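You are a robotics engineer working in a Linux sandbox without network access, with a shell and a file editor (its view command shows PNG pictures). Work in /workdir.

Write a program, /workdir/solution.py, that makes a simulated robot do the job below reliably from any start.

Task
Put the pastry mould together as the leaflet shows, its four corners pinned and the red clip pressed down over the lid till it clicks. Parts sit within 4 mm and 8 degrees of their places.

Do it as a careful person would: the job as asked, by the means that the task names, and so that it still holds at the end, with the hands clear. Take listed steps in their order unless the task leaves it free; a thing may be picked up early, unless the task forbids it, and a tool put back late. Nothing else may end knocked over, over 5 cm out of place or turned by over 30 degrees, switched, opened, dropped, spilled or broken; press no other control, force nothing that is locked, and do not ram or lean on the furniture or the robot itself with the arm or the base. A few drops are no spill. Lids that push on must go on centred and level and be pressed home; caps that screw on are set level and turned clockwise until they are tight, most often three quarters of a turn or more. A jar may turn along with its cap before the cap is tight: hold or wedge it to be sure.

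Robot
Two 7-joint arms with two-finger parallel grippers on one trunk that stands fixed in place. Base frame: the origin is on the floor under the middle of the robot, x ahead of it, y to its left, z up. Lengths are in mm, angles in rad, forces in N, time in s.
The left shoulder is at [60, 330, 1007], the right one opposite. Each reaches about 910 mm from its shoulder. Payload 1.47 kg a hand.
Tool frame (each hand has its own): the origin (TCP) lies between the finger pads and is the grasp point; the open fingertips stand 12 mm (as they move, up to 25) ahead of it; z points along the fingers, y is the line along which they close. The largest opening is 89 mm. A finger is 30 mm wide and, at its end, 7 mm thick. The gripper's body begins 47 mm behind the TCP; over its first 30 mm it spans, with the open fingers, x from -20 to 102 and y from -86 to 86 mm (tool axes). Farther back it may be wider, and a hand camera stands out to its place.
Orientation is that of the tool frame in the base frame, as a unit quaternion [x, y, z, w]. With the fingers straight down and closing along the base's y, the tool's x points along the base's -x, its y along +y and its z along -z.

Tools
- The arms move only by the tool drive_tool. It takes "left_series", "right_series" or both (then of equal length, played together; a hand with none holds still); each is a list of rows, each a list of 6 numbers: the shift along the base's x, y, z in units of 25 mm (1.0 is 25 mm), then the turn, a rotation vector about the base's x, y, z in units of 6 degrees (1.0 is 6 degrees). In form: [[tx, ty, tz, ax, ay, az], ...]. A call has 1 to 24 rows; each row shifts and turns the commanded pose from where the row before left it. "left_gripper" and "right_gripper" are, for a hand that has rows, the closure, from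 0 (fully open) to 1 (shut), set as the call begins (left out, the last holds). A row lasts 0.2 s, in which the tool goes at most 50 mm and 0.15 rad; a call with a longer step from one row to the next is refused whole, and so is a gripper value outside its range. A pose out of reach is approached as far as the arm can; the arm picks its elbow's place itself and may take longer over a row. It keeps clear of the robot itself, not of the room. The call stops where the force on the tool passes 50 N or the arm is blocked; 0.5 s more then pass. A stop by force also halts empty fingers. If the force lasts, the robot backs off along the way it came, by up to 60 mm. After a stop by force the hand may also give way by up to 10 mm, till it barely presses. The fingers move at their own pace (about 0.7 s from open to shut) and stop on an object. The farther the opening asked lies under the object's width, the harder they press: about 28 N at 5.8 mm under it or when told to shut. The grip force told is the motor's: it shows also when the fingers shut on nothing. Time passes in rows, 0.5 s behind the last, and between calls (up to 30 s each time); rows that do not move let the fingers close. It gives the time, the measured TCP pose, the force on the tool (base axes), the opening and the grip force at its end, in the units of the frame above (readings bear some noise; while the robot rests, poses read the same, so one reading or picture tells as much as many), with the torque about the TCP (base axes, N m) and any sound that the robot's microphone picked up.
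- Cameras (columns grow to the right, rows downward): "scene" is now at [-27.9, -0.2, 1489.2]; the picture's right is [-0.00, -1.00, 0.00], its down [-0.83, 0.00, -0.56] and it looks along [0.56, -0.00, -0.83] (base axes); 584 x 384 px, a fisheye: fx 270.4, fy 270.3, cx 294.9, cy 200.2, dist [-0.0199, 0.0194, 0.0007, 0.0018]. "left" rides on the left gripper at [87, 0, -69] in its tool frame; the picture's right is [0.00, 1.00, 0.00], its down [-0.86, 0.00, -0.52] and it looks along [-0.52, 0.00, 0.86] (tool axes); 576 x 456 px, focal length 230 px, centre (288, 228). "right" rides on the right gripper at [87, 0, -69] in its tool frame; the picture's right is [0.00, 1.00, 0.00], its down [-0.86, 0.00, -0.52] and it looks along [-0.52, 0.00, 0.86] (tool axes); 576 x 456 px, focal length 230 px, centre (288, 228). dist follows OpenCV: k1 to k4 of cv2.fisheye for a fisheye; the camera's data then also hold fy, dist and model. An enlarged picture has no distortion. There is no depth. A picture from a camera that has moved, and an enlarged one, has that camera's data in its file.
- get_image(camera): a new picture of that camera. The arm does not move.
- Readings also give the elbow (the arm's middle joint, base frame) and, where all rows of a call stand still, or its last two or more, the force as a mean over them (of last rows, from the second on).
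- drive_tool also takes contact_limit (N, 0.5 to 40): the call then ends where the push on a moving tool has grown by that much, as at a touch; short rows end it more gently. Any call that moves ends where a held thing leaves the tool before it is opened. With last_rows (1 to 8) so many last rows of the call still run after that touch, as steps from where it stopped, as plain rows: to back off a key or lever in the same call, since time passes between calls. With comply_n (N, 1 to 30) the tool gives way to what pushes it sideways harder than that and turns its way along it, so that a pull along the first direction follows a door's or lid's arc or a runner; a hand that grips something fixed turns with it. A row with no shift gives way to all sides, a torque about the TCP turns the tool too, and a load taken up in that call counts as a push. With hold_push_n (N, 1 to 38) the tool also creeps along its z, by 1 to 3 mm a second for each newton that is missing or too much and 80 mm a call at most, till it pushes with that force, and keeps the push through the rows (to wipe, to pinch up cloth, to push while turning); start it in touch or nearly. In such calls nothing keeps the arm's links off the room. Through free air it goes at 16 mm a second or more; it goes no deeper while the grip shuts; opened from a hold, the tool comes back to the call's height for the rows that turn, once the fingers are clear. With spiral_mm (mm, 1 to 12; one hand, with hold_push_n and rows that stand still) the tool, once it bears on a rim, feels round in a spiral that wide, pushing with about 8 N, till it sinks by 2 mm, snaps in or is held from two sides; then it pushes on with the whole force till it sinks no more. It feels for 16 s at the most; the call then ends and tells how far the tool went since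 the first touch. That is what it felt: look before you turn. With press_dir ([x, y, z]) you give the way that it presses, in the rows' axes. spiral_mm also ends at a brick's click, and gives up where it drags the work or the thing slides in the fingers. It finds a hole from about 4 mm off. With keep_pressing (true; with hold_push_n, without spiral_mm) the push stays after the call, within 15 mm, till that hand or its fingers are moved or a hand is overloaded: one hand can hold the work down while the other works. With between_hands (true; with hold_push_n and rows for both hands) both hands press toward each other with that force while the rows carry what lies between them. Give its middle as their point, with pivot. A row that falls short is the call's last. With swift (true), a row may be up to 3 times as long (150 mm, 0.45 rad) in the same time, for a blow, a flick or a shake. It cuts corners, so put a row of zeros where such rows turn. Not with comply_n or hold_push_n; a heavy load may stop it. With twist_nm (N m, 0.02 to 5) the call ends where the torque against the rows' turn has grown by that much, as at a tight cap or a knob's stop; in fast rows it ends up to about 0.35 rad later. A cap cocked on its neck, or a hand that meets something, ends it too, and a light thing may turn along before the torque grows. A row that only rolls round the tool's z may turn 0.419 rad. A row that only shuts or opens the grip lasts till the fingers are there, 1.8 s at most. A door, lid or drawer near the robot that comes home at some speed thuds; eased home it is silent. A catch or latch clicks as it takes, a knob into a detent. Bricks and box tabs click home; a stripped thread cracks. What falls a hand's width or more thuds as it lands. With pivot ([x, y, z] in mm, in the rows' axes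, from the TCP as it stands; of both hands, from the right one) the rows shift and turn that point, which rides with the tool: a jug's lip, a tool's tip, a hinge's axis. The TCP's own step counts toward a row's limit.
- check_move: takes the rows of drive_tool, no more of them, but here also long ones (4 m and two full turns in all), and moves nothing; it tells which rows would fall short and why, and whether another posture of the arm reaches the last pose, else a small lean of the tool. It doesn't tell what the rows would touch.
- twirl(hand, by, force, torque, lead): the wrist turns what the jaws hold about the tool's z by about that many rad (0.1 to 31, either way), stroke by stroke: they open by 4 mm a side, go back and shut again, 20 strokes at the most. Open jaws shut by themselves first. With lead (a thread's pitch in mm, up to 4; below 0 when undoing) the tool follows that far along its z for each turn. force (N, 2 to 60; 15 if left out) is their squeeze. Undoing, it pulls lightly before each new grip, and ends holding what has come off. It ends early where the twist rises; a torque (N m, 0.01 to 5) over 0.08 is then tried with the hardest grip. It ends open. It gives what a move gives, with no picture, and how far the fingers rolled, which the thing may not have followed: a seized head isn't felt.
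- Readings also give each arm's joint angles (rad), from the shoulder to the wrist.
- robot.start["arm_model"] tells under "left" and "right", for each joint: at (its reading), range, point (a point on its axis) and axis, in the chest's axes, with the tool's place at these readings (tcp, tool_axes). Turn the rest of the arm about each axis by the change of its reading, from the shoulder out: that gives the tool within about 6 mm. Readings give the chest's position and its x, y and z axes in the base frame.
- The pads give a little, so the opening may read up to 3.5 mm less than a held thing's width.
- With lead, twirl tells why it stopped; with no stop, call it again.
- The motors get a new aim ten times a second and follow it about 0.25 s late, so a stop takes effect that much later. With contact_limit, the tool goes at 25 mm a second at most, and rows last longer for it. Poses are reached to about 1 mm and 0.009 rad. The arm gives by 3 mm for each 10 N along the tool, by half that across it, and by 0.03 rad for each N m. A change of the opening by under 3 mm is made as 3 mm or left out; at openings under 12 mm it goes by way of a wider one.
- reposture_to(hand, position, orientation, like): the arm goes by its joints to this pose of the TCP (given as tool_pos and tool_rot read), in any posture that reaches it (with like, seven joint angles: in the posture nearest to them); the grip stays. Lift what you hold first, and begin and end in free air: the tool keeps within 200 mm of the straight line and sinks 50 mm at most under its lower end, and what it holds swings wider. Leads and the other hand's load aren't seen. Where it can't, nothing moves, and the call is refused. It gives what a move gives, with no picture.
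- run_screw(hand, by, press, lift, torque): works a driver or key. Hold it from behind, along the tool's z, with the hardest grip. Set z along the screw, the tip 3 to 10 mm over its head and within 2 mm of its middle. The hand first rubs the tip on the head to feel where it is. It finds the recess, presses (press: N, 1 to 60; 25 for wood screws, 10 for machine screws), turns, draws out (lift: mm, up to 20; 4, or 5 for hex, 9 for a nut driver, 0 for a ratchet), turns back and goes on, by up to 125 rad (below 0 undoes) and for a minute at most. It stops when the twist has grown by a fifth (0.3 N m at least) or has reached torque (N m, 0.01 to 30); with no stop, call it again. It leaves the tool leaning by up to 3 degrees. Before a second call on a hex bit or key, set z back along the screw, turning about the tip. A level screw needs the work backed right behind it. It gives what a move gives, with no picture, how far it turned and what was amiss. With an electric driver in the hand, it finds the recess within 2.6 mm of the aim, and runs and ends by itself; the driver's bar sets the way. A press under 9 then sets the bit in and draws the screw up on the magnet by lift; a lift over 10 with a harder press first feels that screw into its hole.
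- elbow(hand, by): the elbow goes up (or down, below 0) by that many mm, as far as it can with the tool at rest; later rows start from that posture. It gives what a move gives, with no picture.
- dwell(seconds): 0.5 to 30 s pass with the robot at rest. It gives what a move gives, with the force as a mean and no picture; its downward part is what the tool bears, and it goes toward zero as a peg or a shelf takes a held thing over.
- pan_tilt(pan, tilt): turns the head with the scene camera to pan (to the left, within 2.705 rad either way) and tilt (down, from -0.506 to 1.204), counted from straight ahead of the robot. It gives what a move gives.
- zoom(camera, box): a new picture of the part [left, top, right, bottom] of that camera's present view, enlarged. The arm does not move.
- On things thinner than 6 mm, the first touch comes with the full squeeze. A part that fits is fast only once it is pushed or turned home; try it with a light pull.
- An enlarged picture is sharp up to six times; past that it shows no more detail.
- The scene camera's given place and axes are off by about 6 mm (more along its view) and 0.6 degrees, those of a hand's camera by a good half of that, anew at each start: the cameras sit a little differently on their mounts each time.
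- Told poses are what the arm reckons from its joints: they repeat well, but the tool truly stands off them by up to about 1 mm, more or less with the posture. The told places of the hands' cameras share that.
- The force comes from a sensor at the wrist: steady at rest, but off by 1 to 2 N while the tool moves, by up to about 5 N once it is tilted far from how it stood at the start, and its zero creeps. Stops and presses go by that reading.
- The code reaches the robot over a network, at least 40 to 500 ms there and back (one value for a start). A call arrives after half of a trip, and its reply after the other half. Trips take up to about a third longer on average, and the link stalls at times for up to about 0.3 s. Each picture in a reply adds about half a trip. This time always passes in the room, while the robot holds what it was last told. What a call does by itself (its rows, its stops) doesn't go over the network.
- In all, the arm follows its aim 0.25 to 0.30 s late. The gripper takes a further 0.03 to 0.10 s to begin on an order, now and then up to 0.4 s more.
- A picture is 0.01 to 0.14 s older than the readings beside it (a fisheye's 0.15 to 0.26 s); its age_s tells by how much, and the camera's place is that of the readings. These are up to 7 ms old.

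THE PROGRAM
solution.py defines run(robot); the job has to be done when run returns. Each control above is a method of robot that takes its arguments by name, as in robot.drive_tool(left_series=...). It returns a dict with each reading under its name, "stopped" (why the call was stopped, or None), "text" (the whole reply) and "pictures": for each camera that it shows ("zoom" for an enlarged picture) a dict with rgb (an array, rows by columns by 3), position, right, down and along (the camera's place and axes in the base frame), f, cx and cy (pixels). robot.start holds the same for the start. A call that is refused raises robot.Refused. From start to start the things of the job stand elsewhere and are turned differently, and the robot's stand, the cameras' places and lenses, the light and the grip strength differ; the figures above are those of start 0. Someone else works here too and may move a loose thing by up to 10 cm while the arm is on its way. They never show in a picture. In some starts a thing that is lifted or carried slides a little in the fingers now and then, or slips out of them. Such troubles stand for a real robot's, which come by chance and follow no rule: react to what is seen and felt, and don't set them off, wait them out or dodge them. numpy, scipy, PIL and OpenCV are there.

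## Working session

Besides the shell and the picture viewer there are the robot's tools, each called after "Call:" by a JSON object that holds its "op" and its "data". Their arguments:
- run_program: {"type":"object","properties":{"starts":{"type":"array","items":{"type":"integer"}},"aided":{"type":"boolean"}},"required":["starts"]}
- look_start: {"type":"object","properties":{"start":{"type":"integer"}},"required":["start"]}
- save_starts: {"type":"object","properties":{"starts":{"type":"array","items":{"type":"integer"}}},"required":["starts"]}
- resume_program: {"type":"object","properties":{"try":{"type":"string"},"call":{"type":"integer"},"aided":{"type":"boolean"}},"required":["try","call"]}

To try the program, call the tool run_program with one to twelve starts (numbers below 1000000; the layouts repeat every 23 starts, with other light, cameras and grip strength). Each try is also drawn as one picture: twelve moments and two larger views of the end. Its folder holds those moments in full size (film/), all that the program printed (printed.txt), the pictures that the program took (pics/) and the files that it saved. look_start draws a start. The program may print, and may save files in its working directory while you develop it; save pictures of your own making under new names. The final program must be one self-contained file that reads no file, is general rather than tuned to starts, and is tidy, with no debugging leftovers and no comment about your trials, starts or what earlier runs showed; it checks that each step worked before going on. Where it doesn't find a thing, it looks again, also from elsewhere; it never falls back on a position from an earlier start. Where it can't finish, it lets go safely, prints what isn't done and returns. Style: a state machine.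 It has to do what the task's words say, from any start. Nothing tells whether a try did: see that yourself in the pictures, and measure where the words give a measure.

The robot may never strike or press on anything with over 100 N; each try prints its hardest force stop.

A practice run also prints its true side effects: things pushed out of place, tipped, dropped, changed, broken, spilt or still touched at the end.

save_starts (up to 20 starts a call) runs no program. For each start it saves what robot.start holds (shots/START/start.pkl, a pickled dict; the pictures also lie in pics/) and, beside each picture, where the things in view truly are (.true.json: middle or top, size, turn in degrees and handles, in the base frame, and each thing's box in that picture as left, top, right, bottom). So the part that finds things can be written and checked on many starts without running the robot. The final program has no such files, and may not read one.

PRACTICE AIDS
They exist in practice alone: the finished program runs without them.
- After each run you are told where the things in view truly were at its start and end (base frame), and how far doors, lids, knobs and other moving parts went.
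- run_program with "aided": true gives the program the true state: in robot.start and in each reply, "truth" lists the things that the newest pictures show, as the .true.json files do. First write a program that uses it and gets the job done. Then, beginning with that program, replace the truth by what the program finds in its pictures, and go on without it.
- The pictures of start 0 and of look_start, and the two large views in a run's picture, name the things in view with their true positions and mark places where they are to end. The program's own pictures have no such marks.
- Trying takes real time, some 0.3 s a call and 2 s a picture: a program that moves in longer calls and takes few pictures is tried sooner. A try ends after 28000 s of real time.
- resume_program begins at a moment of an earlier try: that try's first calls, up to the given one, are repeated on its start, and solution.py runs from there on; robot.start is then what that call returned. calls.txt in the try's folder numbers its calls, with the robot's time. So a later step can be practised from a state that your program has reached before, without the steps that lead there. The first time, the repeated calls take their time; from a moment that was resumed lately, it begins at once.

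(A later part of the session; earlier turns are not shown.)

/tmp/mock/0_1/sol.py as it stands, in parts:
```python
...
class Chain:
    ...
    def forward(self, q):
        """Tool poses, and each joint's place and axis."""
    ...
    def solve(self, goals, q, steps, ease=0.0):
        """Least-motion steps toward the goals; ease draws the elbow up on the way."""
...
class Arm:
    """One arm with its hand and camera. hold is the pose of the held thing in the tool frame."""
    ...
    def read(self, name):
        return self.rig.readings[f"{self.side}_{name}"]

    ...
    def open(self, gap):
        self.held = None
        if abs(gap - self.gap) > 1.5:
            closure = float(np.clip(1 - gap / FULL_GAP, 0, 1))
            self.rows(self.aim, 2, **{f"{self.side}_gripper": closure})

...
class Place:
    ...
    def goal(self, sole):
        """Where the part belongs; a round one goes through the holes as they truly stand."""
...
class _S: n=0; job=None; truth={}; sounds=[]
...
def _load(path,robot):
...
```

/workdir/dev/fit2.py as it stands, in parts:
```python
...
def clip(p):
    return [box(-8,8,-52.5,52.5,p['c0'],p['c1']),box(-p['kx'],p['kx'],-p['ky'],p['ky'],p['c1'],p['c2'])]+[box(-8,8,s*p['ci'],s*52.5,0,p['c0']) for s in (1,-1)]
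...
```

```bash
cd /workdir && sed -n 330,620p dev/src/70_job.py; cat dev/hook.py
```

```text
    def choose(self):
        """Pick the next part, and the way to take it."""
        if not self.all_of(SOLE):
            return self.survey
        if not self.places:
            return self.prepare
        self.place = place = next((place for place in self.places if not place.part), None)
        if place is None:
            return self.finish
        place.attempts += 1
        if place.attempts > MOST_ATTEMPTS:
            return self.give_up
        for later in reversed(self.places):
            if later.part and not all(need.part for need in later.needs):
                later.part, place.attempts = None, place.attempts - 1
                return self.choose
        goal, riders = place.goal(self.sole), self.riders
        strays = [thing for thing in riders if thing.shape is not place.shape]
        if strays and self.plan(strays[:1], None):
            return self.approach
        parts = [thing for thing in self.loose if thing.shape is place.shape]
        parts.sort(key=lambda part: np.linalg.norm(part.centre - goal[:3, 3]))
        if not parts:
            return self.survey
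        first = [part for part in parts if part in riders]
        return self.approach if self.plan(first, [goal]) or self.plan(parts, [goal]) else self.make_room(parts)

    def prepare(self):
        """Clear the sole, and lay it crosswise where both arms reach all of it."""
        sole, self.preparations = self.sole, self.preparations + 1
        if self.preparations > 2 * MOST_ATTEMPTS:
            return self.give_up
        if self.riders:
            return self.approach if self.plan(self.riders, None) else self.make_room(self.riders)
        return self.approach if self.plan([sole], self.sites()) else self.make_room([sole])

    def make_room(self, parts):
        """No grip was found: put the nearest thing aside, or else look again."""
        def gap(thing):
            return min(distances(part.skin[::3], [thing], 80).min() for part in parts)

        near = sorted((thing for thing in self.loose if thing not in parts and gap(thing) < 45), key=gap)
        if self.plan(near, None):
            return self.approach
        self.part = parts[0]
        raise Trouble(f"no hand can take the {self.part.shape.name}")

    def plan(self, parts, goals):
        """Find a grip on one of the parts that leads to the goals (None: aside), the plainest way first."""
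        planner = self.planner

        def direct(pick):
            option = planner.place(pick.arm, self.part, inv(pick.grip.T), pick.grip.width, self.goals)
            return option and option[0]

        def passed(pick):
            return planner.meeting(pick.arm, self.part, inv(pick.grip.T), pick.grip.width, self.goals) and 0.0

        for tip, onward, self.part in itertools.product((None, 0, 87), (direct, passed), parts):
            self.is_aside = tip is not None
            if (goals is None and tip is None or self.part.shape is SOLE and self.is_aside
                    or tip == 0 and self.part.shape is PIN or tip and self.part.shape.symmetry):
                continue
            self.goals = self.aside(self.part, tip) if self.is_aside else goals
            self.pick = planner.pick(self.part, onward)
            if self.pick:
                return True
        return False

    # -- handling

    def approach(self):
        """Go over the part and see that it, and what stands round it, is still there."""
        rig, part, pick = self.rig, self.part, self.pick
        self.arm = arm = pick.arm
        rig.other(arm).park()
        views = []
        if tilt_of(part.T) > 10 or part.shape is SOLE:
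            views += arm.inspect(part.centre, part.shape.radius + 25, (120, 240), 220)
        arm.open(pick.gap)
        arm.travel(backed(pick.tool(part), HOVER))
        views += [arm.look(part.centre, part.shape.radius + 25), rig.glance(part.centre, 200)]
        before = part.T
        if not self.confirm(part, views):
            raise Trouble(f"the {part.shape.name} is not where it was")
        for thing in self.loose:
            if thing is not part and thing not in self.doubted and self.is_gone(thing, views[-1:]):
                self.doubted.append(thing)
                raise Trouble(f"the {thing.shape.name} is not where it was")
        if apart(before, part.T)[1] > 25 or self.planner.opening(pick, part, 0.5) is None:
            return self.choose
        return self.grasp

    def grasp(self):
        rig, arm, part, pick = self.rig, self.arm, self.part, self.pick
        grip, tool = pick.grip, pick.tool(part)
        arm.open(min(pick.gap, self.planner.opening(pick, part, 0.5)))
        arm.drive(backed(tool, 45))
        touched = arm.feel(backed(tool, -9 if grip.feel else 0), 16 if grip.feel else 6)
        short = (inv(tool) @ arm.T)[2, 3]
        if touched and short < (-7 if grip.feel else -3.5):
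            raise Trouble(f"the hand met something on its way to the {part.shape.name}")
        if touched and part.shape is SOLE:
            rig.table = apply(arm.T, hand_shape(round(arm.gap)).skin)[:, 2].min() - FLOOR
        if touched:
            arm.drive(backed(arm.aim, 0.5 + max(0, tip_ahead(grip.width) - tip_ahead(arm.gap))
                             + (arm.gap - grip.width) / 4 * abs(math.sin(grip.skew * DEG))))
        arm.seize(part, grip)
        if part.shape is SOLE:
            arm.drive(shifted(arm.aim, 22 * Z), 6)
        elif arm.drive(shifted(arm.aim, LIFT * Z), 5, 8):
            raise Trouble(f"the {part.shape.name} is stuck")
        return self.carry

    def carry(self):
        """With the part in hand: on to its goal, or to the other hand."""
        arm, part, planner = self.arm, self.part, self.planner
        option = planner.place(arm, part, arm.hold, arm.width, self.goals)
        if option:
            self.goal = option[1]
            return self.set_down if self.is_aside or part.shape is SOLE else self.insert
        self.meeting = planner.meeting(arm, part, arm.hold, arm.width, self.goals)
        if self.meeting:
            return self.hand_over
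        raise Trouble(f"the {part.shape.name} cannot be set down as it is held")

    def hand_over(self):
        rig, part, giver = self.rig, self.part, self.arm
        taker, (give, grip) = rig.other(giver), self.meeting
        half = part.shape.radius + 20
        giver.travel(give)
        views = [giver.look(part.centre, half), rig.glance(part.centre)]
        self.gauge(giver, views)
        taker.open(grip.gaps[0])
        taker.travel(backed(part.T @ grip.T, HOVER))
        self.gauge(giver, views + [taker.look(part.centre, half)])
        tool = part.T @ grip.T
        taker.drive(backed(tool, 50))
        if taker.feel(tool, 6) and apart(taker.T, tool)[0] > 4:
            taker.drive(backed(tool, HOVER))
            raise Trouble(f"the {taker.side} hand met something at the {part.shape.name}")
        taker.seize(part, grip)
        self.arm = taker
        giver.let_go()
        giver.park()
        return self.carry

    def set_down(self):
        """Put the part on the bare worktop."""
        arm, part = self.arm, self.part
        arm.travel(shifted(self.goal, 30 * Z) @ inv(arm.hold))
        if part.shape is not SOLE:
            self.gauge(arm, [arm.look(part.centre, part.shape.radius + 25), self.rig.glance(part.centre)])
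            arm.drive(shifted(self.goal, 20 * Z) @ inv(arm.hold), 5, 5)
        arm.feel(shifted(self.goal, -8 * Z) @ inv(arm.hold), 16, 7 if part.shape is SOLE else 3)
        arm.let_go()
        return self.calibrate if part.shape is SOLE else self.seek

    def tool_at(self, shift):
        """The tool's pose with the part shifted so from its place."""
        goal = self.place.goal(self.sole)
        relabel = min(symmetries(self.part.shape), key=lambda symmetry: apart(goal @ symmetry, self.goal)[1])
        return goal @ pose(shift) @ relabel @ inv(self.arm.hold)

    def line_up(self, station):
        """Measure the part against the mould, and bring it to the station."""
        arm, part, doubts = self.arm, self.part, 0
        for _ in range(4):
            amiss = self.gauge(arm, self.mould_views(), True)
            doubts = doubts + 1 if amiss else 0
            if doubts == 2:
                raise Trouble(f"the {amiss[0].shape.name} has left its place")
            off, turned = apart(part.T, self.tool_at(station) @ arm.hold)
            if turned > 3 and not self.planner.place(arm, part, arm.hold, arm.width, self.goals):
                raise Trouble(f"the {part.shape.name} has slid too far in the hand")
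            arm.drive(self.tool_at(station), 4, 4)
            if off < 2 and turned < 1.5 and not amiss:
                return

    def insert(self):
        """Bring the part down into its place, measuring it against the mould at each station."""
        arm, part, place = self.arm, self.part, self.place
        arm.travel(self.tool_at(place.stations[0]))
        self.line_up(place.stations[0])
        for station in place.stations[1:]:
            if arm.drive(self.tool_at(station), 4, 4):
                raise Trouble(f"the {part.shape.name} met something over its place")
            self.line_up(station)
        last = place.stations[-1]
        for nudge in NUDGES:
            arm.trim(self.tool_at((*nudge, last[2])), arm.hold[:3, 3])
            arm.drive(self.tool_at((*nudge, -4)), 1, 2)
            height = place.misfit(part, self.sole)[0][2]
            if height < place.gate:
                if height > 2 and part.shape is not CLIP:
                    arm.drive(self.tool_at((*nudge, -3)), 1, 5)
                return self.press if part.shape is CLIP else self.release
            arm.drive(self.tool_at((*nudge, last[2])), 3)
            self.line_up(last)
        raise Trouble(f"the {part.shape.name} does not go into its place")

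    def press(self):
        """Push the clip down till it clicks; if nothing is heard, a light pull tells whether it holds."""
        arm = self.arm
        self.clicked = any(arm.push_down(force) for force in (10, 18, 28, 38))
        arm.drive(shifted(arm.aim, -0.5 * Z + arm.read("ft_force")[2] * 0.1 * Z), 1)
        if not self.clicked:
            arm.drive(shifted(arm.aim, 2 * Z), 1)
            self.clicked = arm.drive(shifted(arm.aim, 12 * Z), 0.5, 4)
            if not self.clicked:
                return self.insert
        return self.release

    def release(self):
        """Let go, and see that the part sits as it should."""
        part, place = self.part, self.place
        self.arm.let_go()
        views = self.mould_views()
        worth = place.track(part, self.sole, views, self.without(part), np.arange(-12, 25, 1.5))
        if worth < 0.8 * enough(part.shape) or not place.holds(part, self.sole):
            raise Trouble(f"the {part.shape.name} is not seen in its place")
        place.part, self.doubted = part, []
        if self.watch_mould(views):
            raise Trouble("the mould seems to have been disturbed")
        return self.choose

    # -- trouble and the end

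    def recover(self):
        """Put down what is held, draw back and look again."""
        for arm in sorted(self.rig.arms, key=lambda arm: arm.held is not None):
            if arm.held and self.rig.other(arm).held is not arm.held:
                self.put_away(arm)
            elif arm.held:
                arm.let_go()
            elif apart(arm.T, arm.home)[0] > 30:
                arm.open(max(arm.gap, 14))
                arm.draw_back()
        return self.seek if self.part and self.worktop else self.survey

    def put_away(self, arm):
        """Set the held part on a free spot, as well as the hold allows; what is stuck stays."""
        self.part = part = arm.held
        if not arm.drive(shifted(arm.aim, 25 * Z), 1.5, 4):
            as_held = pose(rot=part.T[:3, :3]) @ pose(-part.shape.centre)
            as_held = shifted(as_held, -Z * apply(as_held, part.shape.skin)[:, 2].min())
            tips = (87, 48) if part.shape is PIN else (0, 87) if part.shape is CHIMNEY else (0,)
            for goals in [self.aside(part, tip) for tip in tips] + [self.free_spots(part, as_held, 30)[:60:6]]:
                option = self.planner.place(arm, part, arm.hold, arm.width, goals)
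                if option:
                    arm.travel(shifted(option[1], 30 * Z) @ inv(arm.hold))
                    break
            arm.feel(shifted(arm.aim, Z * (self.rig.table - 10 - part.skin[:, 2].min())), 25, 3)
        arm.let_go()

    def finish(self):
        """Look the finished mould over from all sides."""
        arm, middle = self.arm, self.sole.centre + 55 * Z
        arm.open(FULL_GAP)
        views = arm.inspect(middle, 130, (90, 180, 270), 260, 30)
        arm.park()
        amiss = self.watch_mould(views + [self.rig.glance(middle)])
        if amiss:
            self.part = amiss[0]
            raise Trouble(f"the {self.part.shape.name} has left its place")
        print("The mould is put together.")

    def give_up(self):
        """Let go safely and tell what is left to do."""
        for arm in self.rig.arms:
            try:
                if arm.held:
                    self.put_away(arm)
                arm.park()
            except Trouble as trouble:
                print(f"The {arm.side} arm stays where it is: {trouble}.")
        left = [place.shape.name for place in self.places if not place.part]
        print("Not done:", ", ".join(left) if self.places else "the whole mould")


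def run(robot):
    Job(robot).run()
# ---- dev only: logging
import time as _t, pickle as _pk
np.set_printoptions(precision=1,suppress=True,linewidth=200)
_LOG=open('log.txt','w'); _VIEWS=[]
def _log(*a): print(*a,file=_LOG,flush=True)
class _S: n=0; job=None; truth={}; sounds=[]
_call=Rig.call
def call(self,control,**a):
    _S.n+=1
    r=_call(self,control,**a)
    for t in r.get('truth') or []: _S.truth.setdefault(t['name'],[]); _S.last=r['truth']
    snd=['| '+l for l in r['text'].split('\n') if 'heard' in l.lower() or 'sound' in l.lower()]
    if control in('drive_tool','reposture_to') :
        h=a.get('hand') or ('left' if 'left_series' in a else 'right')
        _log('     #%d %.0fs %s %s n%s %s'%(_S.n,r['clock'],control[:5],h[0],len(a.get(h+'_series',[])),{k:v for k,v in a.items() if k in('contact_limit','hold_push_n')} or ''),r[h+'_tool_pos'],'F',r[h+'_ft_force'],'gap',r[h+'_finger_gap'],('TOUCH' if 'as was asked' in r['stopped'] else 'STOP '+r['stopped'][:150]) if r['stopped'] else '',*snd)
    elif snd: _log('     #%d'%_S.n,*snd)
    return r
Rig.call=call
_zoom=Rig.zoom
def zoom(self,camera,mount,*a):
    v=_zoom(self,camera,mount,*a); v.n=_S.n; v.cam=camera; return v
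Rig.zoom=zoom
def _desc(th): return '%s %s yaw %.1f tilt %.1f'%(th.shape.name,th.centre,yaw_of(th.T),tilt_of(th.T))
def _dump(tag,views,things):
    _VIEWS.append((tag,_S.n,[(v.n,v.cam,v.T,v.told,v.mount.wood,[(next(k for k,s in (('fore',FOREARM),('upper',UPPER_ARM),(None,h.shape)) if s is h.shape) or round(2*abs(h.shape.solids[0].T[1,3])-6.5),h.T) for h in v.hands]) for v in views],[(t.shape.name,t.T.copy()) for t in things if hasattr(t.shape,'name')]))
    _pk.dump(_VIEWS,open('fits.pkl','wb'))
def _wrap(name):
    f=getattr(Job,name)
    def g(self,*a,**k):
        _S.job=self; t=_t.process_time()
        if name in _SAVE: _save(self,name)
        if name in('release','press'): _log('  height',self.part.shape.name,self.place.misfit(self.part,self.sole)[0])
        _log('== %s #%d'%(name,_S.n),self.part.shape.name if self.part else '')
        try: r=f(self,*a,**k)
        except Trouble as e: _log('!! TROUBLE',e); raise
        if name in('choose','prepare') and r==self.approach:
            p=self.pick; _log('  plan',_desc(self.part),p.arm.side,'w',p.grip.width,'gap',p.gap,'skew',p.grip.skew,'feel',p.grip.feel,'lean %.0f cost %.1f'%(lean_of(p.tool(self.part)),p.cost),'aside',self.is_aside,'%.1fs'%(_t.process_time()-t))
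        if name in('calibrate','survey'): _log('  table %.1f'%self.rig.table,*[np.r_[m.error[:3],m.error[3:]/DEG*10] for m in(self.rig.head,self.rig.left.mount,self.rig.right.mount)],_desc(self.sole) if self.all_of(SOLE) else '')
        if name=='finish':
            for p in self.places:
                if p.part: _log('  final',p.shape.name,*p.misfit(p.part,self.sole))
        return r
    setattr(Job,name,g)
for _n in 'survey seek calibrate prepare choose approach grasp carry hand_over set_down insert press release recover finish give_up put_away'.split():
    if hasattr(Job,_n): _wrap(_n)
_bf=best_fit
def best_fit(views,shape,guesses,others,spread=None):
    r=_bf(views,shape,guesses,others,spread); _S.bf=[round(m,2) for m,_ in r[:3]]; return r
_confirm=Job.confirm
def confirm(self,thing,views):
    b=thing.T; r=_confirm(self,thing,views); _log('  confirm',_desc(thing),'moved %.1f %.1f'%apart(b,thing.T),*_S.bf,r); _dump('confirm',views,self.rig.things); return r
Job.confirm=confirm
_gone=Job.is_gone
def is_gone(self,thing,views,*a):
    _S.bf=None; r=_gone(self,thing,views,*a)
    if _S.bf and _S.bf[0]<0.33: _log('  gone?',_desc(thing),*_S.bf,r)
    return r
Job.is_gone=is_gone
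_gauge=Job.gauge
def gauge(self,arm,views,mould=False):
    b=arm.hold
    try: r=_gauge(self,arm,views,mould)
    finally: _dump('gauge',views,self.rig.things)
    d=arm.hold@inv(b); c=apply(b,arm.held.shape.centre)
    _log('  gauge #%d'%_S.n,'d',apply(d,c)-c,rotvec(d[:3,:3])/DEG,'m %.2f'%merit(views,arm.held,self.rig.things),'sole %.2f'%merit(views,self.sole,self.rig.things) if mould else '',*(self.place.misfit(arm.held,self.sole)[:1] if mould else ()),'wob',*[np.r_[v.error[:3],v.error[3:]/DEG*10] for v in views if mould])
    return r
Job.gauge=gauge
_stock=Job.take_stock
def take_stock(self,views,low,high):
    old=list(self.rig.things); t=_t.process_time(); _stock(self,views,low,high)
    for th in self.rig.things:
        if th not in old: _log('  found',_desc(th),'%.2f'%merit(views,th,self.rig.things))
    for th in old:
        if th not in self.rig.things: _log('  lost',_desc(th))
    _log('  stock %.0fs'%(_t.process_time()-t)); _dump('stock',views,self.rig.things)
Job.take_stock=take_stock
_mv=Job.mould_views
def mould_views(self):
    v=_mv(self); _S.mv=v; return v
Job.mould_views=mould_views
_rel=Job.release
def release(self):
    try: return _rel(self)
    finally: _dump('release',_S.mv,self.rig.things); _log('  misfit',*self.place.misfit(self.part,self.sole),'OK' if self.place.part else 'NOT OK','m %.2f'%merit(_S.mv,self.part,self.rig.things))
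Job.release=release

_wm=Job.watch_mould
def watch_mould(self,views,*a):
    b={id(p):p.centre for p in self.seated}; r=_wm(self,views,*a)
    for pl in self.places:
        if pl.part and (pl.part in r or np.linalg.norm(pl.part.centre-b[id(pl.part)])>1.5): _log('  watch',_desc(pl.part),pl.part.centre-b[id(pl.part)],*pl.misfit(pl.part,self.sole),'m %.2f'%merit(views,pl.part,self.rig.things),'AMISS' if pl.part in r else '')
    if not a: _dump('watch',views,self.rig.things)
    return r
Job.watch_mould=watch_mould
_mf=Job.tool_at
import os as _os
_SAVE='choose approach grasp carry insert press release recover finish survey'.split()
_SH={s.name:s for s in (SOLE,LONG,SHORT,PIN,LID,CHIMNEY,CLIP,WALL_BOARD,LID_BOARD,LEAFLET)}; _SH['unseen']=UNSEEN
class _P(_pk.Pickler):
    def persistent_id(s,o):
        if o is _S.job.rig.robot: return 'robot'
        if isinstance(o,type) and globals().get(o.__name__) is o and not o.__module__.startswith(('numpy','scipy')): return 'cls'+o.__name__
        if isinstance(o,Shape): return o.name
        if o is UNSEEN: return 'unseen'
        if isinstance(o,np.ndarray) and o.ndim==3 and o.dtype==np.uint8: return 'img%d,%d'%o.shape[:2]
def _save(job,name):
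    _os.makedirs('st',exist_ok=True)
    try:
        with open('st/%d_%s.pkl'%(_S.n,name),'wb') as f: _P(f).dump(job)
    except Exception as e: _log('save failed',repr(e))
def _load(path,robot):
    class U(_pk.Unpickler):
        def persistent_load(s,k):
            if k=='robot': return robot
            if k.startswith('cls'): return globals()[k[3:]]
            if k.startswith('img'): return np.zeros((*map(int,k[3:].split(',')),3),np.uint8)
            return _SH[k]
        def find_class(s,m,n): return globals()[n] if n in globals() and isinstance(globals()[n],type) and not m.startswith(('numpy','scipy')) else super().find_class(m,n)
    return U(open(path,'rb')).load()
def _resume(robot,path):
    job=_load(path,robot); n,name=_os.path.basename(path)[:-4].split('_',1); _S.n=int(n); _S.job=job
    for k,v in vars(Job.__new__(Job)).items(): job.__dict__.setdefault(k,v)
    job.rig.readings.update({k:v for k,v in robot.start.items() if k!='pictures'})
    return job,name
```

```bash
cd /workdir; grep -h "refused" runs/018_*/printed.txt | sort | uniq -c; ls runs/018_start0; grep -n -i "refus" runs/018_start0/calls.txt | head
```

```text
     11 Looking again: reposture_to was refused: it found no way there; nothing moved.
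calls.txt
film
film.png
fits.pkl
log.txt
pics
printed.txt
solution.py
st
```

```bash
cd /workdir && for s in 0 2 4 5 7; do echo "--- $s"; grep -B4 "TROUBLE" runs/018_start$s/log.txt | cut -c1-200; done; head -30 runs/018_start0/calls.txt | cut -c1-400
```

```text
--- 0
     #470 834s drive l n6  [499.9, 40.4, 1032.5] F [0.0, -1.4, 0.2] gap 26.4 
     #471 837s repos l n0  [248.7, 640.6, 1049.8] F [0.1, 0.4, 0.0] gap 26.4 
== carry #471 chimney
== insert #471 chimney
!! TROUBLE reposture_to was refused: it found no way there; nothing moved
--- 2
== choose #29 
== prepare #29 
  plan short wall [729.4 100.3 751.6] yaw -173.6 tilt 82.3 left w 66 gap 82 skew 0 feel False lean 10 cost 4.6 aside True 2.2s
== approach #29 short wall
!! TROUBLE reposture_to was refused: it found no way there; nothing moved
--- 4
     #368 707s drive r n9 {'contact_limit': 5.0} [700.8, -124.0, 792.7] F [-0.2, 0.1, 0.6] gap 33.3 
     #369 709s drive r n4 {'contact_limit': 5.0} [700.4, -124.3, 787.0] F [0.0, -0.2, 0.7] gap 33.3 
     #370 712s drive r n2  [700.5, -124.3, 785.9] F [0.1, -0.1, 0.5] gap 0.0 
     #371 713s drive r n2  [700.5, -124.4, 785.9] F [0.0, -0.2, 0.5] gap 10.9 
!! TROUBLE the right hand did not close rightly on the lid
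--
     #502 973s drive r n9 {'contact_limit': 8} [670.4, -333.3, 835.2] F [-0.5, -0.4, 0.3] gap 14.7 
== carry #502 chimney
== hand_over #502 chimney
     #503 975s drive r n3  [669.6, -333.5, 939.6] F [-0.5, -0.2, 0.2] gap 14.7 
!! TROUBLE reposture_to was refused: it found no way there; nothing moved
--- 5
     #122 210s drive l n9 {'contact_limit': 8} [750.9, 204.2, 817.2] F [0.1, 0.1, -0.6] gap 2.9 
== carry #122 long wall
== hand_over #122 long wall
     #123 211s drive l n2  [750.7, 203.9, 878.2] F [0.2, 0.2, -0.7] gap 2.9 
!! TROUBLE reposture_to was refused: it found no way there; nothing moved
--- 7
     #482 836s drive r n8 {'contact_limit': 5.0} [607.5, -333.0, 795.4] F [0.6, -0.1, 0.0] gap 37.2 
     #483 838s drive r n4 {'contact_limit': 5.0} [607.7, -332.8, 789.8] F [0.3, -0.2, -0.1] gap 37.2 
     #484 839s drive r n2  [607.7, -332.8, 789.8] F [0.4, -0.2, -0.1] gap 0.0 
     #485 840s drive r n2  [607.7, -332.8, 789.8] F [0.5, -0.1, -0.1] gap 10.8 
!! TROUBLE the right hand did not close rightly on the chimney
--
     #512 885s drive r n9 {'contact_limit': 8} [623.8, -426.7, 834.8] F [0.5, -0.3, -0.4] gap 14.3 
== carry #512 chimney
== hand_over #512 chimney
     #513 888s drive r n3  [623.2, -426.7, 938.9] F [0.9, -0.2, -0.3] gap 14.3 
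!! TROUBLE reposture_to was refused: it found no way there; nothing moved
--
     #547 950s drive l n9 {'contact_limit': 8} [389.9, -160.5, 835.5] F [-0.4, 0.2, 0.1] gap 14.3 
== carry #547 chimney
== hand_over #547 chimney
     #548 952s drive l n3  [389.9, -159.8, 939.3] F [-0.6, 0.1, -0.1] gap 14.3 
!! TROUBLE reposture_to was refused: it found no way there; nothing moved
1 3.1 s reposture_to
2 7.3 s reposture_to
3 8.5 s pan_tilt
4 8.7 s get_image
5 9.0 s zoom
6 9.3 s zoom
7 9.5 s zoom
8 12.0 s reposture_to
9 12.2 s zoom
10 17.1 s reposture_to
11 17.3 s zoom
12 21.3 s reposture_to
13 21.5 s zoom
14 24.4 s reposture_to
15 24.6 s zoom
16 27.0 s reposture_to
17 27.2 s zoom
18 28.7 s reposture_to
19 28.9 s zoom
20 30.7 s reposture_to
21 34.2 s reposture_to
22 34.4 s zoom
23 38.3 s reposture_to
24 38.5 s zoom
25 41.2 s reposture_to
26 41.4 s zoom
27 43.9 s reposture_to
28 44.1 s zoom
29 47.3 s reposture_to
30 71.0 s reposture_to
```

```bash
cd /workdir && cat dev/mock.py; cat dev/resume.py; ls shots; ls runs/018_start4/st | tr '\n' ' '
```

```text
# offline stand-in: mock.py layout seed [slip rate] [move rate] [scatter] -> /tmp/mock/L_S/
import sys,os,glob,pickle,random,time,traceback
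os.environ['OMP_NUM_THREADS']='1'
L,SEED=int(sys.argv[1]),int(sys.argv[2]); SLIP,MOVE,SCAT=(list(map(float,sys.argv[3:]))+[0,0,0])[:3]
D='/tmp/mock/%d_%d'%(L,SEED); os.makedirs(D,exist_ok=True); os.chdir(D)
src=''.join(open(p).read() for p in sorted(glob.glob('/workdir/dev/src/*.py')))+open('/workdir/dev/hook.py').read()
open('sol.py','w').write(src); exec(compile(src,'sol.py','exec')); cv2.setNumThreads(1)
rnd=np.random.default_rng(SEED)
RGB=dict(wood=(215,165,110),green=(70,115,75),red=(190,35,30),gold=(200,150,30),black=(35,35,44),steel=(200,196,192),white=(240,236,232))
def render(T,f,cx,cy,size,things,near):
    W,H=size; v,u=np.indices((H,W),np.float32); d=np.dstack([(u-cx)/f,(v-cy)/f,np.ones_like(u)])@T[:3,:3].T.astype('f4'); o=T[:3,3]
    z=np.where(d[...,2]<-.01,(740-o[2])/np.minimum(d[...,2],-.01),1e5); p=o+z[...,None]*d
    on=(p[...,0]>near)&(p[...,0]<1060)&(p[...,1]>-540)&(p[...,1]<850)
    im=np.where(on[...,None],np.float32(RGB['wood']),np.float32((60,30,25))); z=np.where(on,z,1e5)
    for th in things:
        sh=th.shape; sol=list(sh.solids)+[m for m in getattr(sh,'drawn',[]) if m not in sh.solids and m.radii]
        base=next((s.colour for s in sh.solids if s.colour),'black') if sh is not PIN else 'steel'
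        if sh is LEAFLET: sol=[box(210,1,(0,282),'white',0,turn(X,-20))]
        for s in sol:
            M=th.T@s.T; h=s.half.copy()
            if s.radii: h[:2]=max(s.radii)
            q=apply(inv(T)@M,h*np.array(list(itertools.product((-1,1),repeat=3))))
            if q[:,2].min()<3: continue
            px=q[:,:2]/q[:,2:]*f+(cx,cy); a=np.maximum(px.min(0),0).astype(int); b=np.minimum(px.max(0)+2,size).astype(int)
            if (b<=a).any(): continue
            sl=np.s_[a[1]:b[1],a[0]:b[0]]; e=apply(inv(M),o).astype('f4'); w=d[sl]@M[:3,:3].astype('f4')+1e-9
            t1,t2=(-h-e)/w,(h-e)/w; lo=np.minimum(t1,t2); t,t9=lo.max(2),np.maximum(t1,t2).min(2); n=np.eye(3)[lo.argmax(2)]; dark=1
            if s.radii:
                k=(s.radii[1]-s.radii[0])/(2*h[2]); r0=np.mean(s.radii)+k*e[2]
                A=w[...,0]**2+w[...,1]**2-(k*w[...,2])**2; B=w[...,0]*e[0]+w[...,1]*e[1]-r0*k*w[...,2]; Q=B*B-A*(e[0]**2+e[1]**2-r0**2)
                ts=(-B-np.sqrt(np.maximum(Q,0)))/A; ps=e+ts[...,None]*w; pc=e+lo[...,2:]*w; rc=np.hypot(pc[...,0],pc[...,1])
                cap=rc<np.mean(s.radii)+k*pc[...,2]; side=(Q>0)&(np.abs(ps[...,2])<h[2])
                t=np.where(cap,lo[...,2],ts); t9=np.where(cap|side,1e9,-1); n=np.where(cap[...,None],Z,unit(ps*(1,1,0)))
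                for end,r in s.bores: dark=np.where(cap&(rc<r)&(pc[...,2]*end>0),.55,dark)
                if s not in sh.solids: dark=.25
            hit=(t<t9)&(t>0)&(t<z[sl]); z[sl][hit]=t[hit]
            shade=(.5+.55*np.abs(n@(M[:3,:3].T@unit(np.array([.2,.45,.85])))))*dark*(1 if s.colour else .9)
            im[sl][hit]=(shade[...,None]*RGB[s.colour or base])[hit]
    return np.clip(cv2.GaussianBlur(im,(0,0),.8)+rnd.normal(0,1.5,(H,W,1)),0,255).astype('u1')
class Mock:
    class Refused(Exception): pass
    def __init__(s):
        s.start=pickle.load(open('/workdir/shots/%d/start.pkl'%L,'rb')); s.r=dict(s.start); s.clock=0; s.n=0
        s.things=[Thing(_SH[n],T) for n,T in pickle.load(open('/workdir/data/scene%d.pkl'%L,'rb'))[0]]
        s.sole=s.things[0]; s.near=s.things[1].centre[0]-340; s.seated={}
        class R: robot=s; readings=s.r
        s.arms={h:Arm(R,h,k) for h,k in(('left',1),('right',-1))}; s.held={}
        s.err={c:step_pose(rnd.normal(0,1,6)*np.repeat([m,a*DEG],3)) for c,m,a in(('left',2,.2),('right',2,.2),('scene',3.5,.35))}
        for th in s.things[3:]:
            if th.shape in TIPS and rnd.random()<SCAT: s.drop(th,100)
    def others(s,th): return [t for t in s.things if t is not th]
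    def drop(s,th,far,keep=False):
        s.seated.pop(th,None); c=th.centre
        for k in range(3000):
            tips=TIPS[th.shape]+FALLEN.get(th.shape,()); tip=87 if th.shape is PIN else rnd.choice([t for t in tips if t!=40])
            rest=resting(th.shape,tip)
            if keep: rest=pose(rot=th.T[:3,:3])@pose(-th.shape.centre); rest=shifted(rest,-Z*apply(rest,th.shape.skin)[:,2].min())
            T=pose((*(c[:2]+rnd.normal(0,far*(1+k/300)/2,2)),740))@turn(Z,rnd.normal(0,20) if keep else rnd.uniform(0,360))@rest
            for up in(0,12):
                P=apply(shifted(T,up*Z),th.shape.skin); boards=[b for b in s.things if b.shape in BASES[1:]]
                if P[:,0].min()>s.near+10 and P[:,0].max()<790 and -470<P[:,1].min() and P[:,1].max()<620 and distances(P+.5*Z,s.others(th)).min()>0.4 and distances(P+Z,[t for t in s.others(th) if t not in boards]).min()>4 and(not up or (distances(P*(1,1,0)+745*Z,boards)<0).mean()>.8):
                    th.T=shifted(T,up*Z); _log('  ** now',_desc(th)); return
    def seat(s,th,lateral,height):
        for p in leaflet_steps(s.sole):
            if p.shape is th.shape:
                sh,a=p.misfit(th,s.sole)
                if np.hypot(*sh[:2])<lateral and a<8 and -6<sh[2]<height: return p,sh
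        return None,None
    def free(s,th):
        p,sh=s.seat(th,3,4)
        if p: th.T=min((p.goal(s.sole)@y for y in symmetries(th.shape)),key=lambda T:apart(T,th.T)[1]); s.seated[th]=p; return
        T=min((squared(th,r,740) for r in rests(th.shape)),key=lambda T:apart(T,th.T)[0]/5+apart(T,th.T)[1]/10)
        if apart(T,th.T)[0]<8 and apart(T,th.T)[1]<15 and not(th.shape is PIN and tilt_of(T)<10): th.T=T
        elif th.shape is PIN and tilt_of(th.T)<8 and distances(th.skin[-5:],[s.things[1]]).min()<0: pass
        else:
            if th.skin[:,2].min()>765: _log('  ** DROPPED',_desc(th))
            s.drop(th,15)
    def put(s,h,T):
        s.r[h+'_tool_pos']=T[:3,3].copy(); s.r[h+'_tool_rot']=Rotation.from_matrix(T[:3,:3]).as_quat()
        if h in s.held: s.held[h][0].T=T@s.held[h][1]
    def depth(s,h):
        a=s.arms[h]; th=s.held.get(h,[None])[0]; o=[t for t in s.things if t is not th]
        def deep(P,o): return -min(distances(P,o,3).min(),P[:,2].min()-740)
        d=deep(apply(a.T,hand_shape(round(a.gap)).skin),o+s.arms['left' if h=='right' else 'right'].body())
        if th:
            p,sh=s.seat(th,2.3,100)
            if th.shape is PIN and tilt_of(th.T)<8: o=[t for t in o if t.shape is not LID_BOARD]
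            d=max(d,-sh[2] if p else deep(th.skin,o))
        return d
    def reply(s,stopped=None,text='',**k):
        s.n+=1; s.clock+=1.5
        if rnd.random()<MOVE:
            th=rnd.choice([t for t in s.things if t.shape in TIPS])
            if th not in s.seated and th.shape is not PIN and all(np.linalg.norm(a.T[:3,3]-th.centre)>150 for a in s.arms.values()): _log('  ** moved',_desc(th)); s.drop(th,90,True)
        return dict(s.r,stopped=stopped,text=text,clock=s.clock,pictures=k)
    def mishap(s,h):
        if h in s.held and len({id(v[0]) for v in s.held.values()})==len(s.held) and s.held[h][0].shape is not SOLE and rnd.random()<SLIP:
            th,H=s.held[h]
            if rnd.random()<.5: s.held[h]=th,pose((rnd.normal(0,2),0,abs(rnd.normal(0,2))))@turn(Y,rnd.normal(0,4))@H; s.put(h,s.arms[h].T); _log('  ** slid')
            else: del s.held[h]; _log('  ** slipped',_desc(th)); s.drop(th,50); s.r[h+'_finger_gap']=0; return 'the held thing left the tool'
    def grip(s,h,gap):
        a=s.arms[h]
        if h in s.held and gap>a.gap+1:
            th=s.held.pop(h)[0]
            if all(v[0] is not th for v in s.held.values()): s.free(th)
        elif h in s.held: return
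        elif gap<1:
            c=[(inv(th.T@y@g.pick)@a.T,th,y,g) for th in s.things if th.shape in GRIPS and np.linalg.norm(th.centre-a.T[:3,3])<130 for g in GRIPS[th.shape] for y in symmetries(th.shape)]
            c=[(apart(e[0],np.eye(4))[0]/6+apart(e[0],np.eye(4))[1]/(12 if not e[1].shape.symmetry else 5),*e) for e in c if np.linalg.norm(e[0][:3,3])<12]
            if c and min(e[0] for e in c)<2.2:
                _,res,th,y,g=min(c,key=lambda e:e[0]); res=pose(res[:3,3]*(1,0,1),spin(rotvec(res[:3,:3])*(0,1,0)))
                s.held[h]=th,inv(y@g.T@res); gap=g.width-.3; s.seated.pop(th,None); s.put(h,a.T)
        s.r[h+'_finger_gap']=gap
    def drive_tool(s,contact_limit=None,hold_push_n=None,press_dir=None,**k):
        h='left' if 'left_series' in k else 'right'; a=s.arms[h]; rows=np.array(k[h+'_series']); stop=None
        if len(rows)>24 or np.linalg.norm(rows[:,:3],axis=1).max()>2 or np.linalg.norm(rows[:,3:],axis=1).max()*6*DEG>.15: raise s.Refused('step')
        if h+'_gripper' in k: s.grip(h,88.8*(1-k[h+'_gripper']))
        if hold_push_n: return s.reply(text='heard: snap' if hold_push_n>20 else '')
        d0=max(0,s.depth(h)); worst=0
        for row in rows:
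            A=a.T; B=pose(A[:3,3]+25*row[:3],spin(row[3:]*6*DEG)@A[:3,:3])
            for T in between(A,B,max(1,math.ceil(apart(A,B)[0]/(.8 if contact_limit else 8)))):
                s.put(h,T); d=s.depth(h); worst=max(worst,d-d0)
                if contact_limit and d>d0+.3: stop='the force on the tool changed by as much as was asked'; break
            if stop: break
        if worst>1.5: _log('  ** COLLISION %.1f'%worst)
        q,miss=a.chain.solve(a.T[None],a.q[None],12); s.r[h+'_joint angles']=q[0]
        if miss[0]>3 or abs(q[0,6])>a.chain.high[6]: _log('  ** OUT OF REACH',miss,q)
        return s.reply(stop or(s.mishap(h) if np.abs(rows).sum()>1 else None))
    def reposture_to(s,hand,position,orientation,like):
        a=s.arms[hand]; worst=-9
        for T in a.chain.forward(np.linspace(a.q,like,30))[0]: s.put(hand,T); worst=max(worst,s.depth(hand))
        if worst>0: _log('  ** COLLISION swing %.1f'%worst)
        s.put(hand,pose(position,Rotation.from_quat(orientation).as_matrix())); s.r[hand+'_joint angles']=np.array(like)
        return s.reply(s.mishap(hand))
    def pan_tilt(s,**k): return s.reply()
    def dwell(s,**k): return s.reply()
    def get_image(s,camera): return s.reply(scene=s.start['pictures']['scene'])
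    def zoom(s,camera,box):
        lens=s.start['pictures'][camera]; P=(np.reshape(box,(2,2))-(lens['cx'],lens['cy']))/lens['f']
        if camera=='scene':
            T=pose_of(lens); c=P.mean(0); r=np.linalg.norm(c)+1e-9; c=c*math.tan(r)/r; half=(P[1]-P[0])/2/math.cos(r)**1.5; P=np.array([c-half,c+half]); size=(584,584)
        else: T=s.arms[camera].T@s.arms[camera].camera; size=(576,456)
        f=size[0]/(P[1,0]-P[0,0]); cx,cy=-f*P[0]
        rgb=render(T@s.err[camera],f,cx,cy,size,s.things+[Thing(hand_shape(round(a.gap)),a.T) for a in s.arms.values()],s.near)
        if os.environ.get('PICS'): cv2.imwrite('%d.png'%(s.n+1),rgb[...,::-1])
        return s.reply(zoom=dict(rgb=rgb,position=T[:3,3],right=T[:3,0],down=T[:3,1],along=T[:3,2],f=f,cx=cx,cy=cy))
m=Mock(); t0=time.time(); sys.stdout=open('printed.txt','w')
try: run(m)
except Exception: traceback.print_exc(file=sys.stdout)
print('MOCK seated %d/12 calls %d %.0fs'%(len(m.seated),m.n,time.time()-t0)); sys.stdout.flush()
#!/usr/bin/env python3
# resume.py run call state [extra files] -> builds solution.py that resumes from a saved state
import sys,glob,subprocess
d=sorted(glob.glob('/workdir/runs/'+sys.argv[1]+'*'))[0]
path='%s/st/%s_%s.pkl'%(d,sys.argv[2],sys.argv[3]); open(path)
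open('/tmp/_res.py','w').write("_PATH=%r\ndef run(robot):\n    job,name=_resume(robot,_PATH)\n    job.begin=getattr(job,name)\n    job.run()\n"%path)
subprocess.run(['python3','/workdir/dev/build.py','/workdir/dev/hook.py','/tmp/_res.py',*sys.argv[4:]])
print(d.split('/')[-1],sys.argv[2])
0
1
10
11
12
13
14
15
16
17
18
19
2
3
4
5
6
7
8
9
111_approach.pkl 111_choose.pkl 115_grasp.pkl 120_carry.pkl 120_insert.pkl 133_release.pkl 137_approach.pkl 137_choose.pkl 141_grasp.pkl 146_carry.pkl 146_insert.pkl 157_release.pkl 161_approach.pkl 161_choose.pkl 165_grasp.pkl 170_carry.pkl 170_insert.pkl 189_release.pkl 193_approach.pkl 193_choose.pkl 201_grasp.pkl 206_carry.pkl 220_carry.pkl 220_insert.pkl 233_release.pkl 237_approach.pkl 237_choose.pkl 242_grasp.pkl 247_carry.pkl 247_insert.pkl 265_release.pkl 269_approach.pkl 269_choose.pkl 274_grasp.pkl 279_carry.pkl 279_insert.pkl 296_release.pkl 29_approach.pkl 29_choose.pkl 300_approach.pkl 300_choose.pkl 304_grasp.pkl 309_carry.pkl 309_insert.pkl 327_release.pkl 331_approach.pkl 331_choose.pkl 335_grasp.pkl 33_grasp.pkl 340_carry.pkl 340_insert.pkl 357_release.pkl 361_approach.pkl 361_choose.pkl 366_grasp.pkl 371_recover.pkl 384_approach.pkl 384_choose.pkl 389_grasp.pkl 38_carry.pkl 394_carry.pkl 394_insert.pkl 412_release.pkl 416_approach.pkl 416_choose.pkl 420_grasp.pkl 425_carry.pkl 425_insert.pkl 438_press.pkl 441_release.pkl 446_approach.pkl 446_choose.pkl 456_approach.pkl 456_choose.pkl 464_grasp.pkl 469_carry.pkl 469_insert.pkl 483_release.pkl 487_approach.pkl 487_choose.pkl 497_grasp.pkl 4_survey.pkl 502_carry.pkl 504_recover.pkl 522_approach.pkl 522_choose.pkl 531_grasp.pkl 536_carry.pkl 550_carry.pkl 550_insert.pkl 564_release.pkl 568_choose.pkl 568_finish.pkl 58_approach.pkl 58_choose.pkl 67_grasp.pkl 73_carry.pkl 
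```

```bash
cd /workdir && cat > dev/st.py <<'EOF'
# exec me: loads the sources and gives load(run, file) -> job with a stub robot
import sys,os,glob,pickle
os.makedirs('/tmp/st',exist_ok=True); os.chdir('/tmp/st')
src=''.join(open(p).read() for p in sorted(glob.glob('/workdir/dev/src/*.py')))+open('/workdir/dev/hook.py').read()
open('sol.py','w').write(src); exec(compile(src,'sol.py','exec')); _SAVE=[]
class Stub:
    class Refused(Exception): pass
def load(run,name):
    r=Stub(); job=_load('/workdir/runs/%s/st/%s.pkl'%(run,name),r); _S.job=job; return job
EOF
cat > /tmp/ref.py <<'EOF'
exec(open('/workdir/dev/st.py').read())
np.set_printoptions(precision=2)
class Stop(Exception): pass
def drive(self,goal,*a):
    q,_=self.chain.solve(goal[None],self.q[None],20); r=self.rig.readings
    r[self.side+'_joint angles']=q[0]; r[self.side+'_tool_pos']=goal[:3,3]; r[self.side+'_tool_rot']=Rotation.from_matrix(goal[:3,:3]).as_quat(); self.aim=goal
def swing(self,goal,q):
    P=self.chain.forward(np.linspace(self.q,q,40))[0][:,:3,3]; A,B=P[0],P[-1]; u=np.clip((P-A)@(B-A)/((B-A)@(B-A)),0,1)
    dev=np.linalg.norm(P-A-u[:,None]*(B-A),axis=1).max(); dev2=np.linalg.norm(P-np.linspace(A,B,40),axis=1).max()
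    print('  ',self.side,self.q,'->',q,A.round(),B.round(),'dev %.0f %.0f sink %.0f'%(dev,dev2,min(A[2],B[2])-P[:,2].min()))
    raise Stop
Arm.drive=drive; Arm.swing=swing
for run,n in (('018_start0','471_insert'),('018_start4','502_carry'),('018_start5','122_carry'),('018_start7','512_carry'),('018_start7','547_carry'),('018_start2','29_approach')):
    job=load(run,n); st=getattr(job,n.split('_')[1]); print(run,n)
    job.rig.robot=None
    try:
        for k in range(3): st=st()
    except Stop: pass
    except Exception as e: print(repr(e))
EOF
python3 /tmp/ref.py; grep -B3 TROUBLE runs/018_start17/log.txt | head -40 | cut -c1-160; ls runs/018_start17/st | sort -n | tail -30 | tr '\n' ' '
```

```text
018_start0 471_insert
   right [ 0.7  -0.38  0.03  2.58 -0.55  0.26 -2.44] -> [0.93 0.28 0.   1.86 0.   1.   2.5 ] [ 411.   -9. 1012.] [381. 102. 907.] dev 28 33 sink 0
018_start4 502_carry
   right [ 0.02  0.5  -0.04  1.44  0.02  1.2   1.55] -> [ 0.16  0.08 -0.    2.47  1.7   1.48 -2.56] [ 670. -334.  940.] [430. -32. 990.] dev 53 80 sink 29
018_start5 122_carry
   left [ 0.18  0.93  0.01  0.91 -0.02  1.26 -1.41] -> [0.37 0.49 0.   1.44 0.59 1.74 2.4 ] [751. 204. 877.] [465.  20. 982.] dev 21 22 sink 0
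018_start7 512_carry
   right [-0.16  0.36 -0.01  1.65  0.    1.13  1.4 ] -> [ 0.15  0.09 -0.    2.47  1.7   1.49 -2.56] [ 623. -427.  940.] [430. -32. 990.] dev 56 82 sink 32
018_start7 547_carry
   left [ 0.99  0.43 -0.01  1.55  0.01  1.16  2.54] -> [ 0.15  0.08 -0.    2.47  1.7   1.48 -2.56] [ 390. -160.  940.] [430.  32. 990.] dev 77 77 sink 30
018_start2 29_approach
   left [-1.04 -0.39  0.02  2.19  0.01  1.34 -0.68] -> [ 0.34  1.1  -0.    0.55 -0.12  1.49 -1.57] [ 251.  640. 1050.] [737. 118. 900.] dev 194 200 sink 0
== carry #39 lid
== set_down #39 lid
     #40 98s drive r n3  [772.9, -35.1, 925.3] F [0.0, 0.3, -1.1] gap 64.1 
!! TROUBLE reposture_to was refused: it found no way there; nothing moved
== recover #41 lid
== put_away #41 lid
     #42 102s drive r n17 {'contact_limit': 4} [772.9, -35.1, 951.4] F [-0.4, -0.1, -1.1] gap 64.1 
!! TROUBLE reposture_to was refused: it found no way there; nothing moved
!! TROUBLE reposture_to was refused: it found no way there; nothing moved
== recover #43 lid
== put_away #43 lid
     #44 107s drive r n17 {'contact_limit': 4} [772.9, -35.1, 975.7] F [-0.4, 0.1, -1.9] gap 64.1 
!! TROUBLE reposture_to was refused: it found no way there; nothing moved
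!! TROUBLE reposture_to was refused: it found no way there; nothing moved
== recover #45 lid
== put_away #45 lid
     #46 113s drive r n17 {'contact_limit': 4} [772.5, -35.5, 1001.4] F [0.0, -0.4, -1.4] gap 64.1 
!! TROUBLE reposture_to was refused: it found no way there; nothing moved
!! TROUBLE reposture_to was refused: it found no way there; nothing moved
--
== put_away #47 lid
     #48 118s drive r n17 {'contact_limit': 4} [770.8, -36.0, 1025.6] F [-0.3, 0.0, -1.1] gap 64.1 
     #49 120s drive r n2  [747.9, -45.8, 1074.3] F [0.0, 0.0, -1.6] gap 64.1 
!! TROUBLE reposture_to was refused: it found no way there; nothing moved
!! TROUBLE reposture_to was refused: it found no way there; nothing moved
--
== put_away #50 lid
     #51 124s drive r n17 {'contact_limit': 4} [746.4, -45.7, 1091.6] F [0.1, -0.1, -1.7] gap 64.1 
     #52 126s drive r n6 {'contact_limit': 4} [744.8, -47.6, 1098.3] F [-0.2, 0.0, -1.2] gap 64.1 
!! TROUBLE the right arm finds no clear way
!! TROUBLE the right arm finds no clear way
--
== put_away #52 lid
     #53 129s drive r n17 {'contact_limit': 4} [741.5, -48.7, 1106.4] F [0.3, 0.2, -1.3] gap 64.1 
     #54 131s drive r n12 {'contact_limit': 4} [741.0, -49.8, 1110.9] F [-0.1, 0.2, -1.2] gap 64.1 
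!! TROUBLE the right arm does not get to where it should
!! TROUBLE the right arm does not get to where it should
--
== put_away #54 lid
     #55 133s drive r n17 {'contact_limit': 4} [739.3, -50.3, 1117.8] F [0.0, 0.0, -1.2] gap 64.1 
4_survey.pkl 29_approach.pkl 29_choose.pkl 34_grasp.pkl 39_carry.pkl 41_recover.pkl 43_recover.pkl 45_recover.pkl 47_recover.pkl 50_recover.pkl 52_recover.pkl 54_recover.pkl 56_recover.pkl 58_recover.pkl 60_recover.pkl 62_recover.pkl 64_recover.pkl 66_recover.pkl 68_recover.pkl 70_recover.pkl 72_recover.pkl 74_recover.pkl 76_recover.pkl 78_recover.pkl 80_recover.pkl 82_recover.pkl 84_recover.pkl 86_recover.pkl 88_recover.pkl 
```

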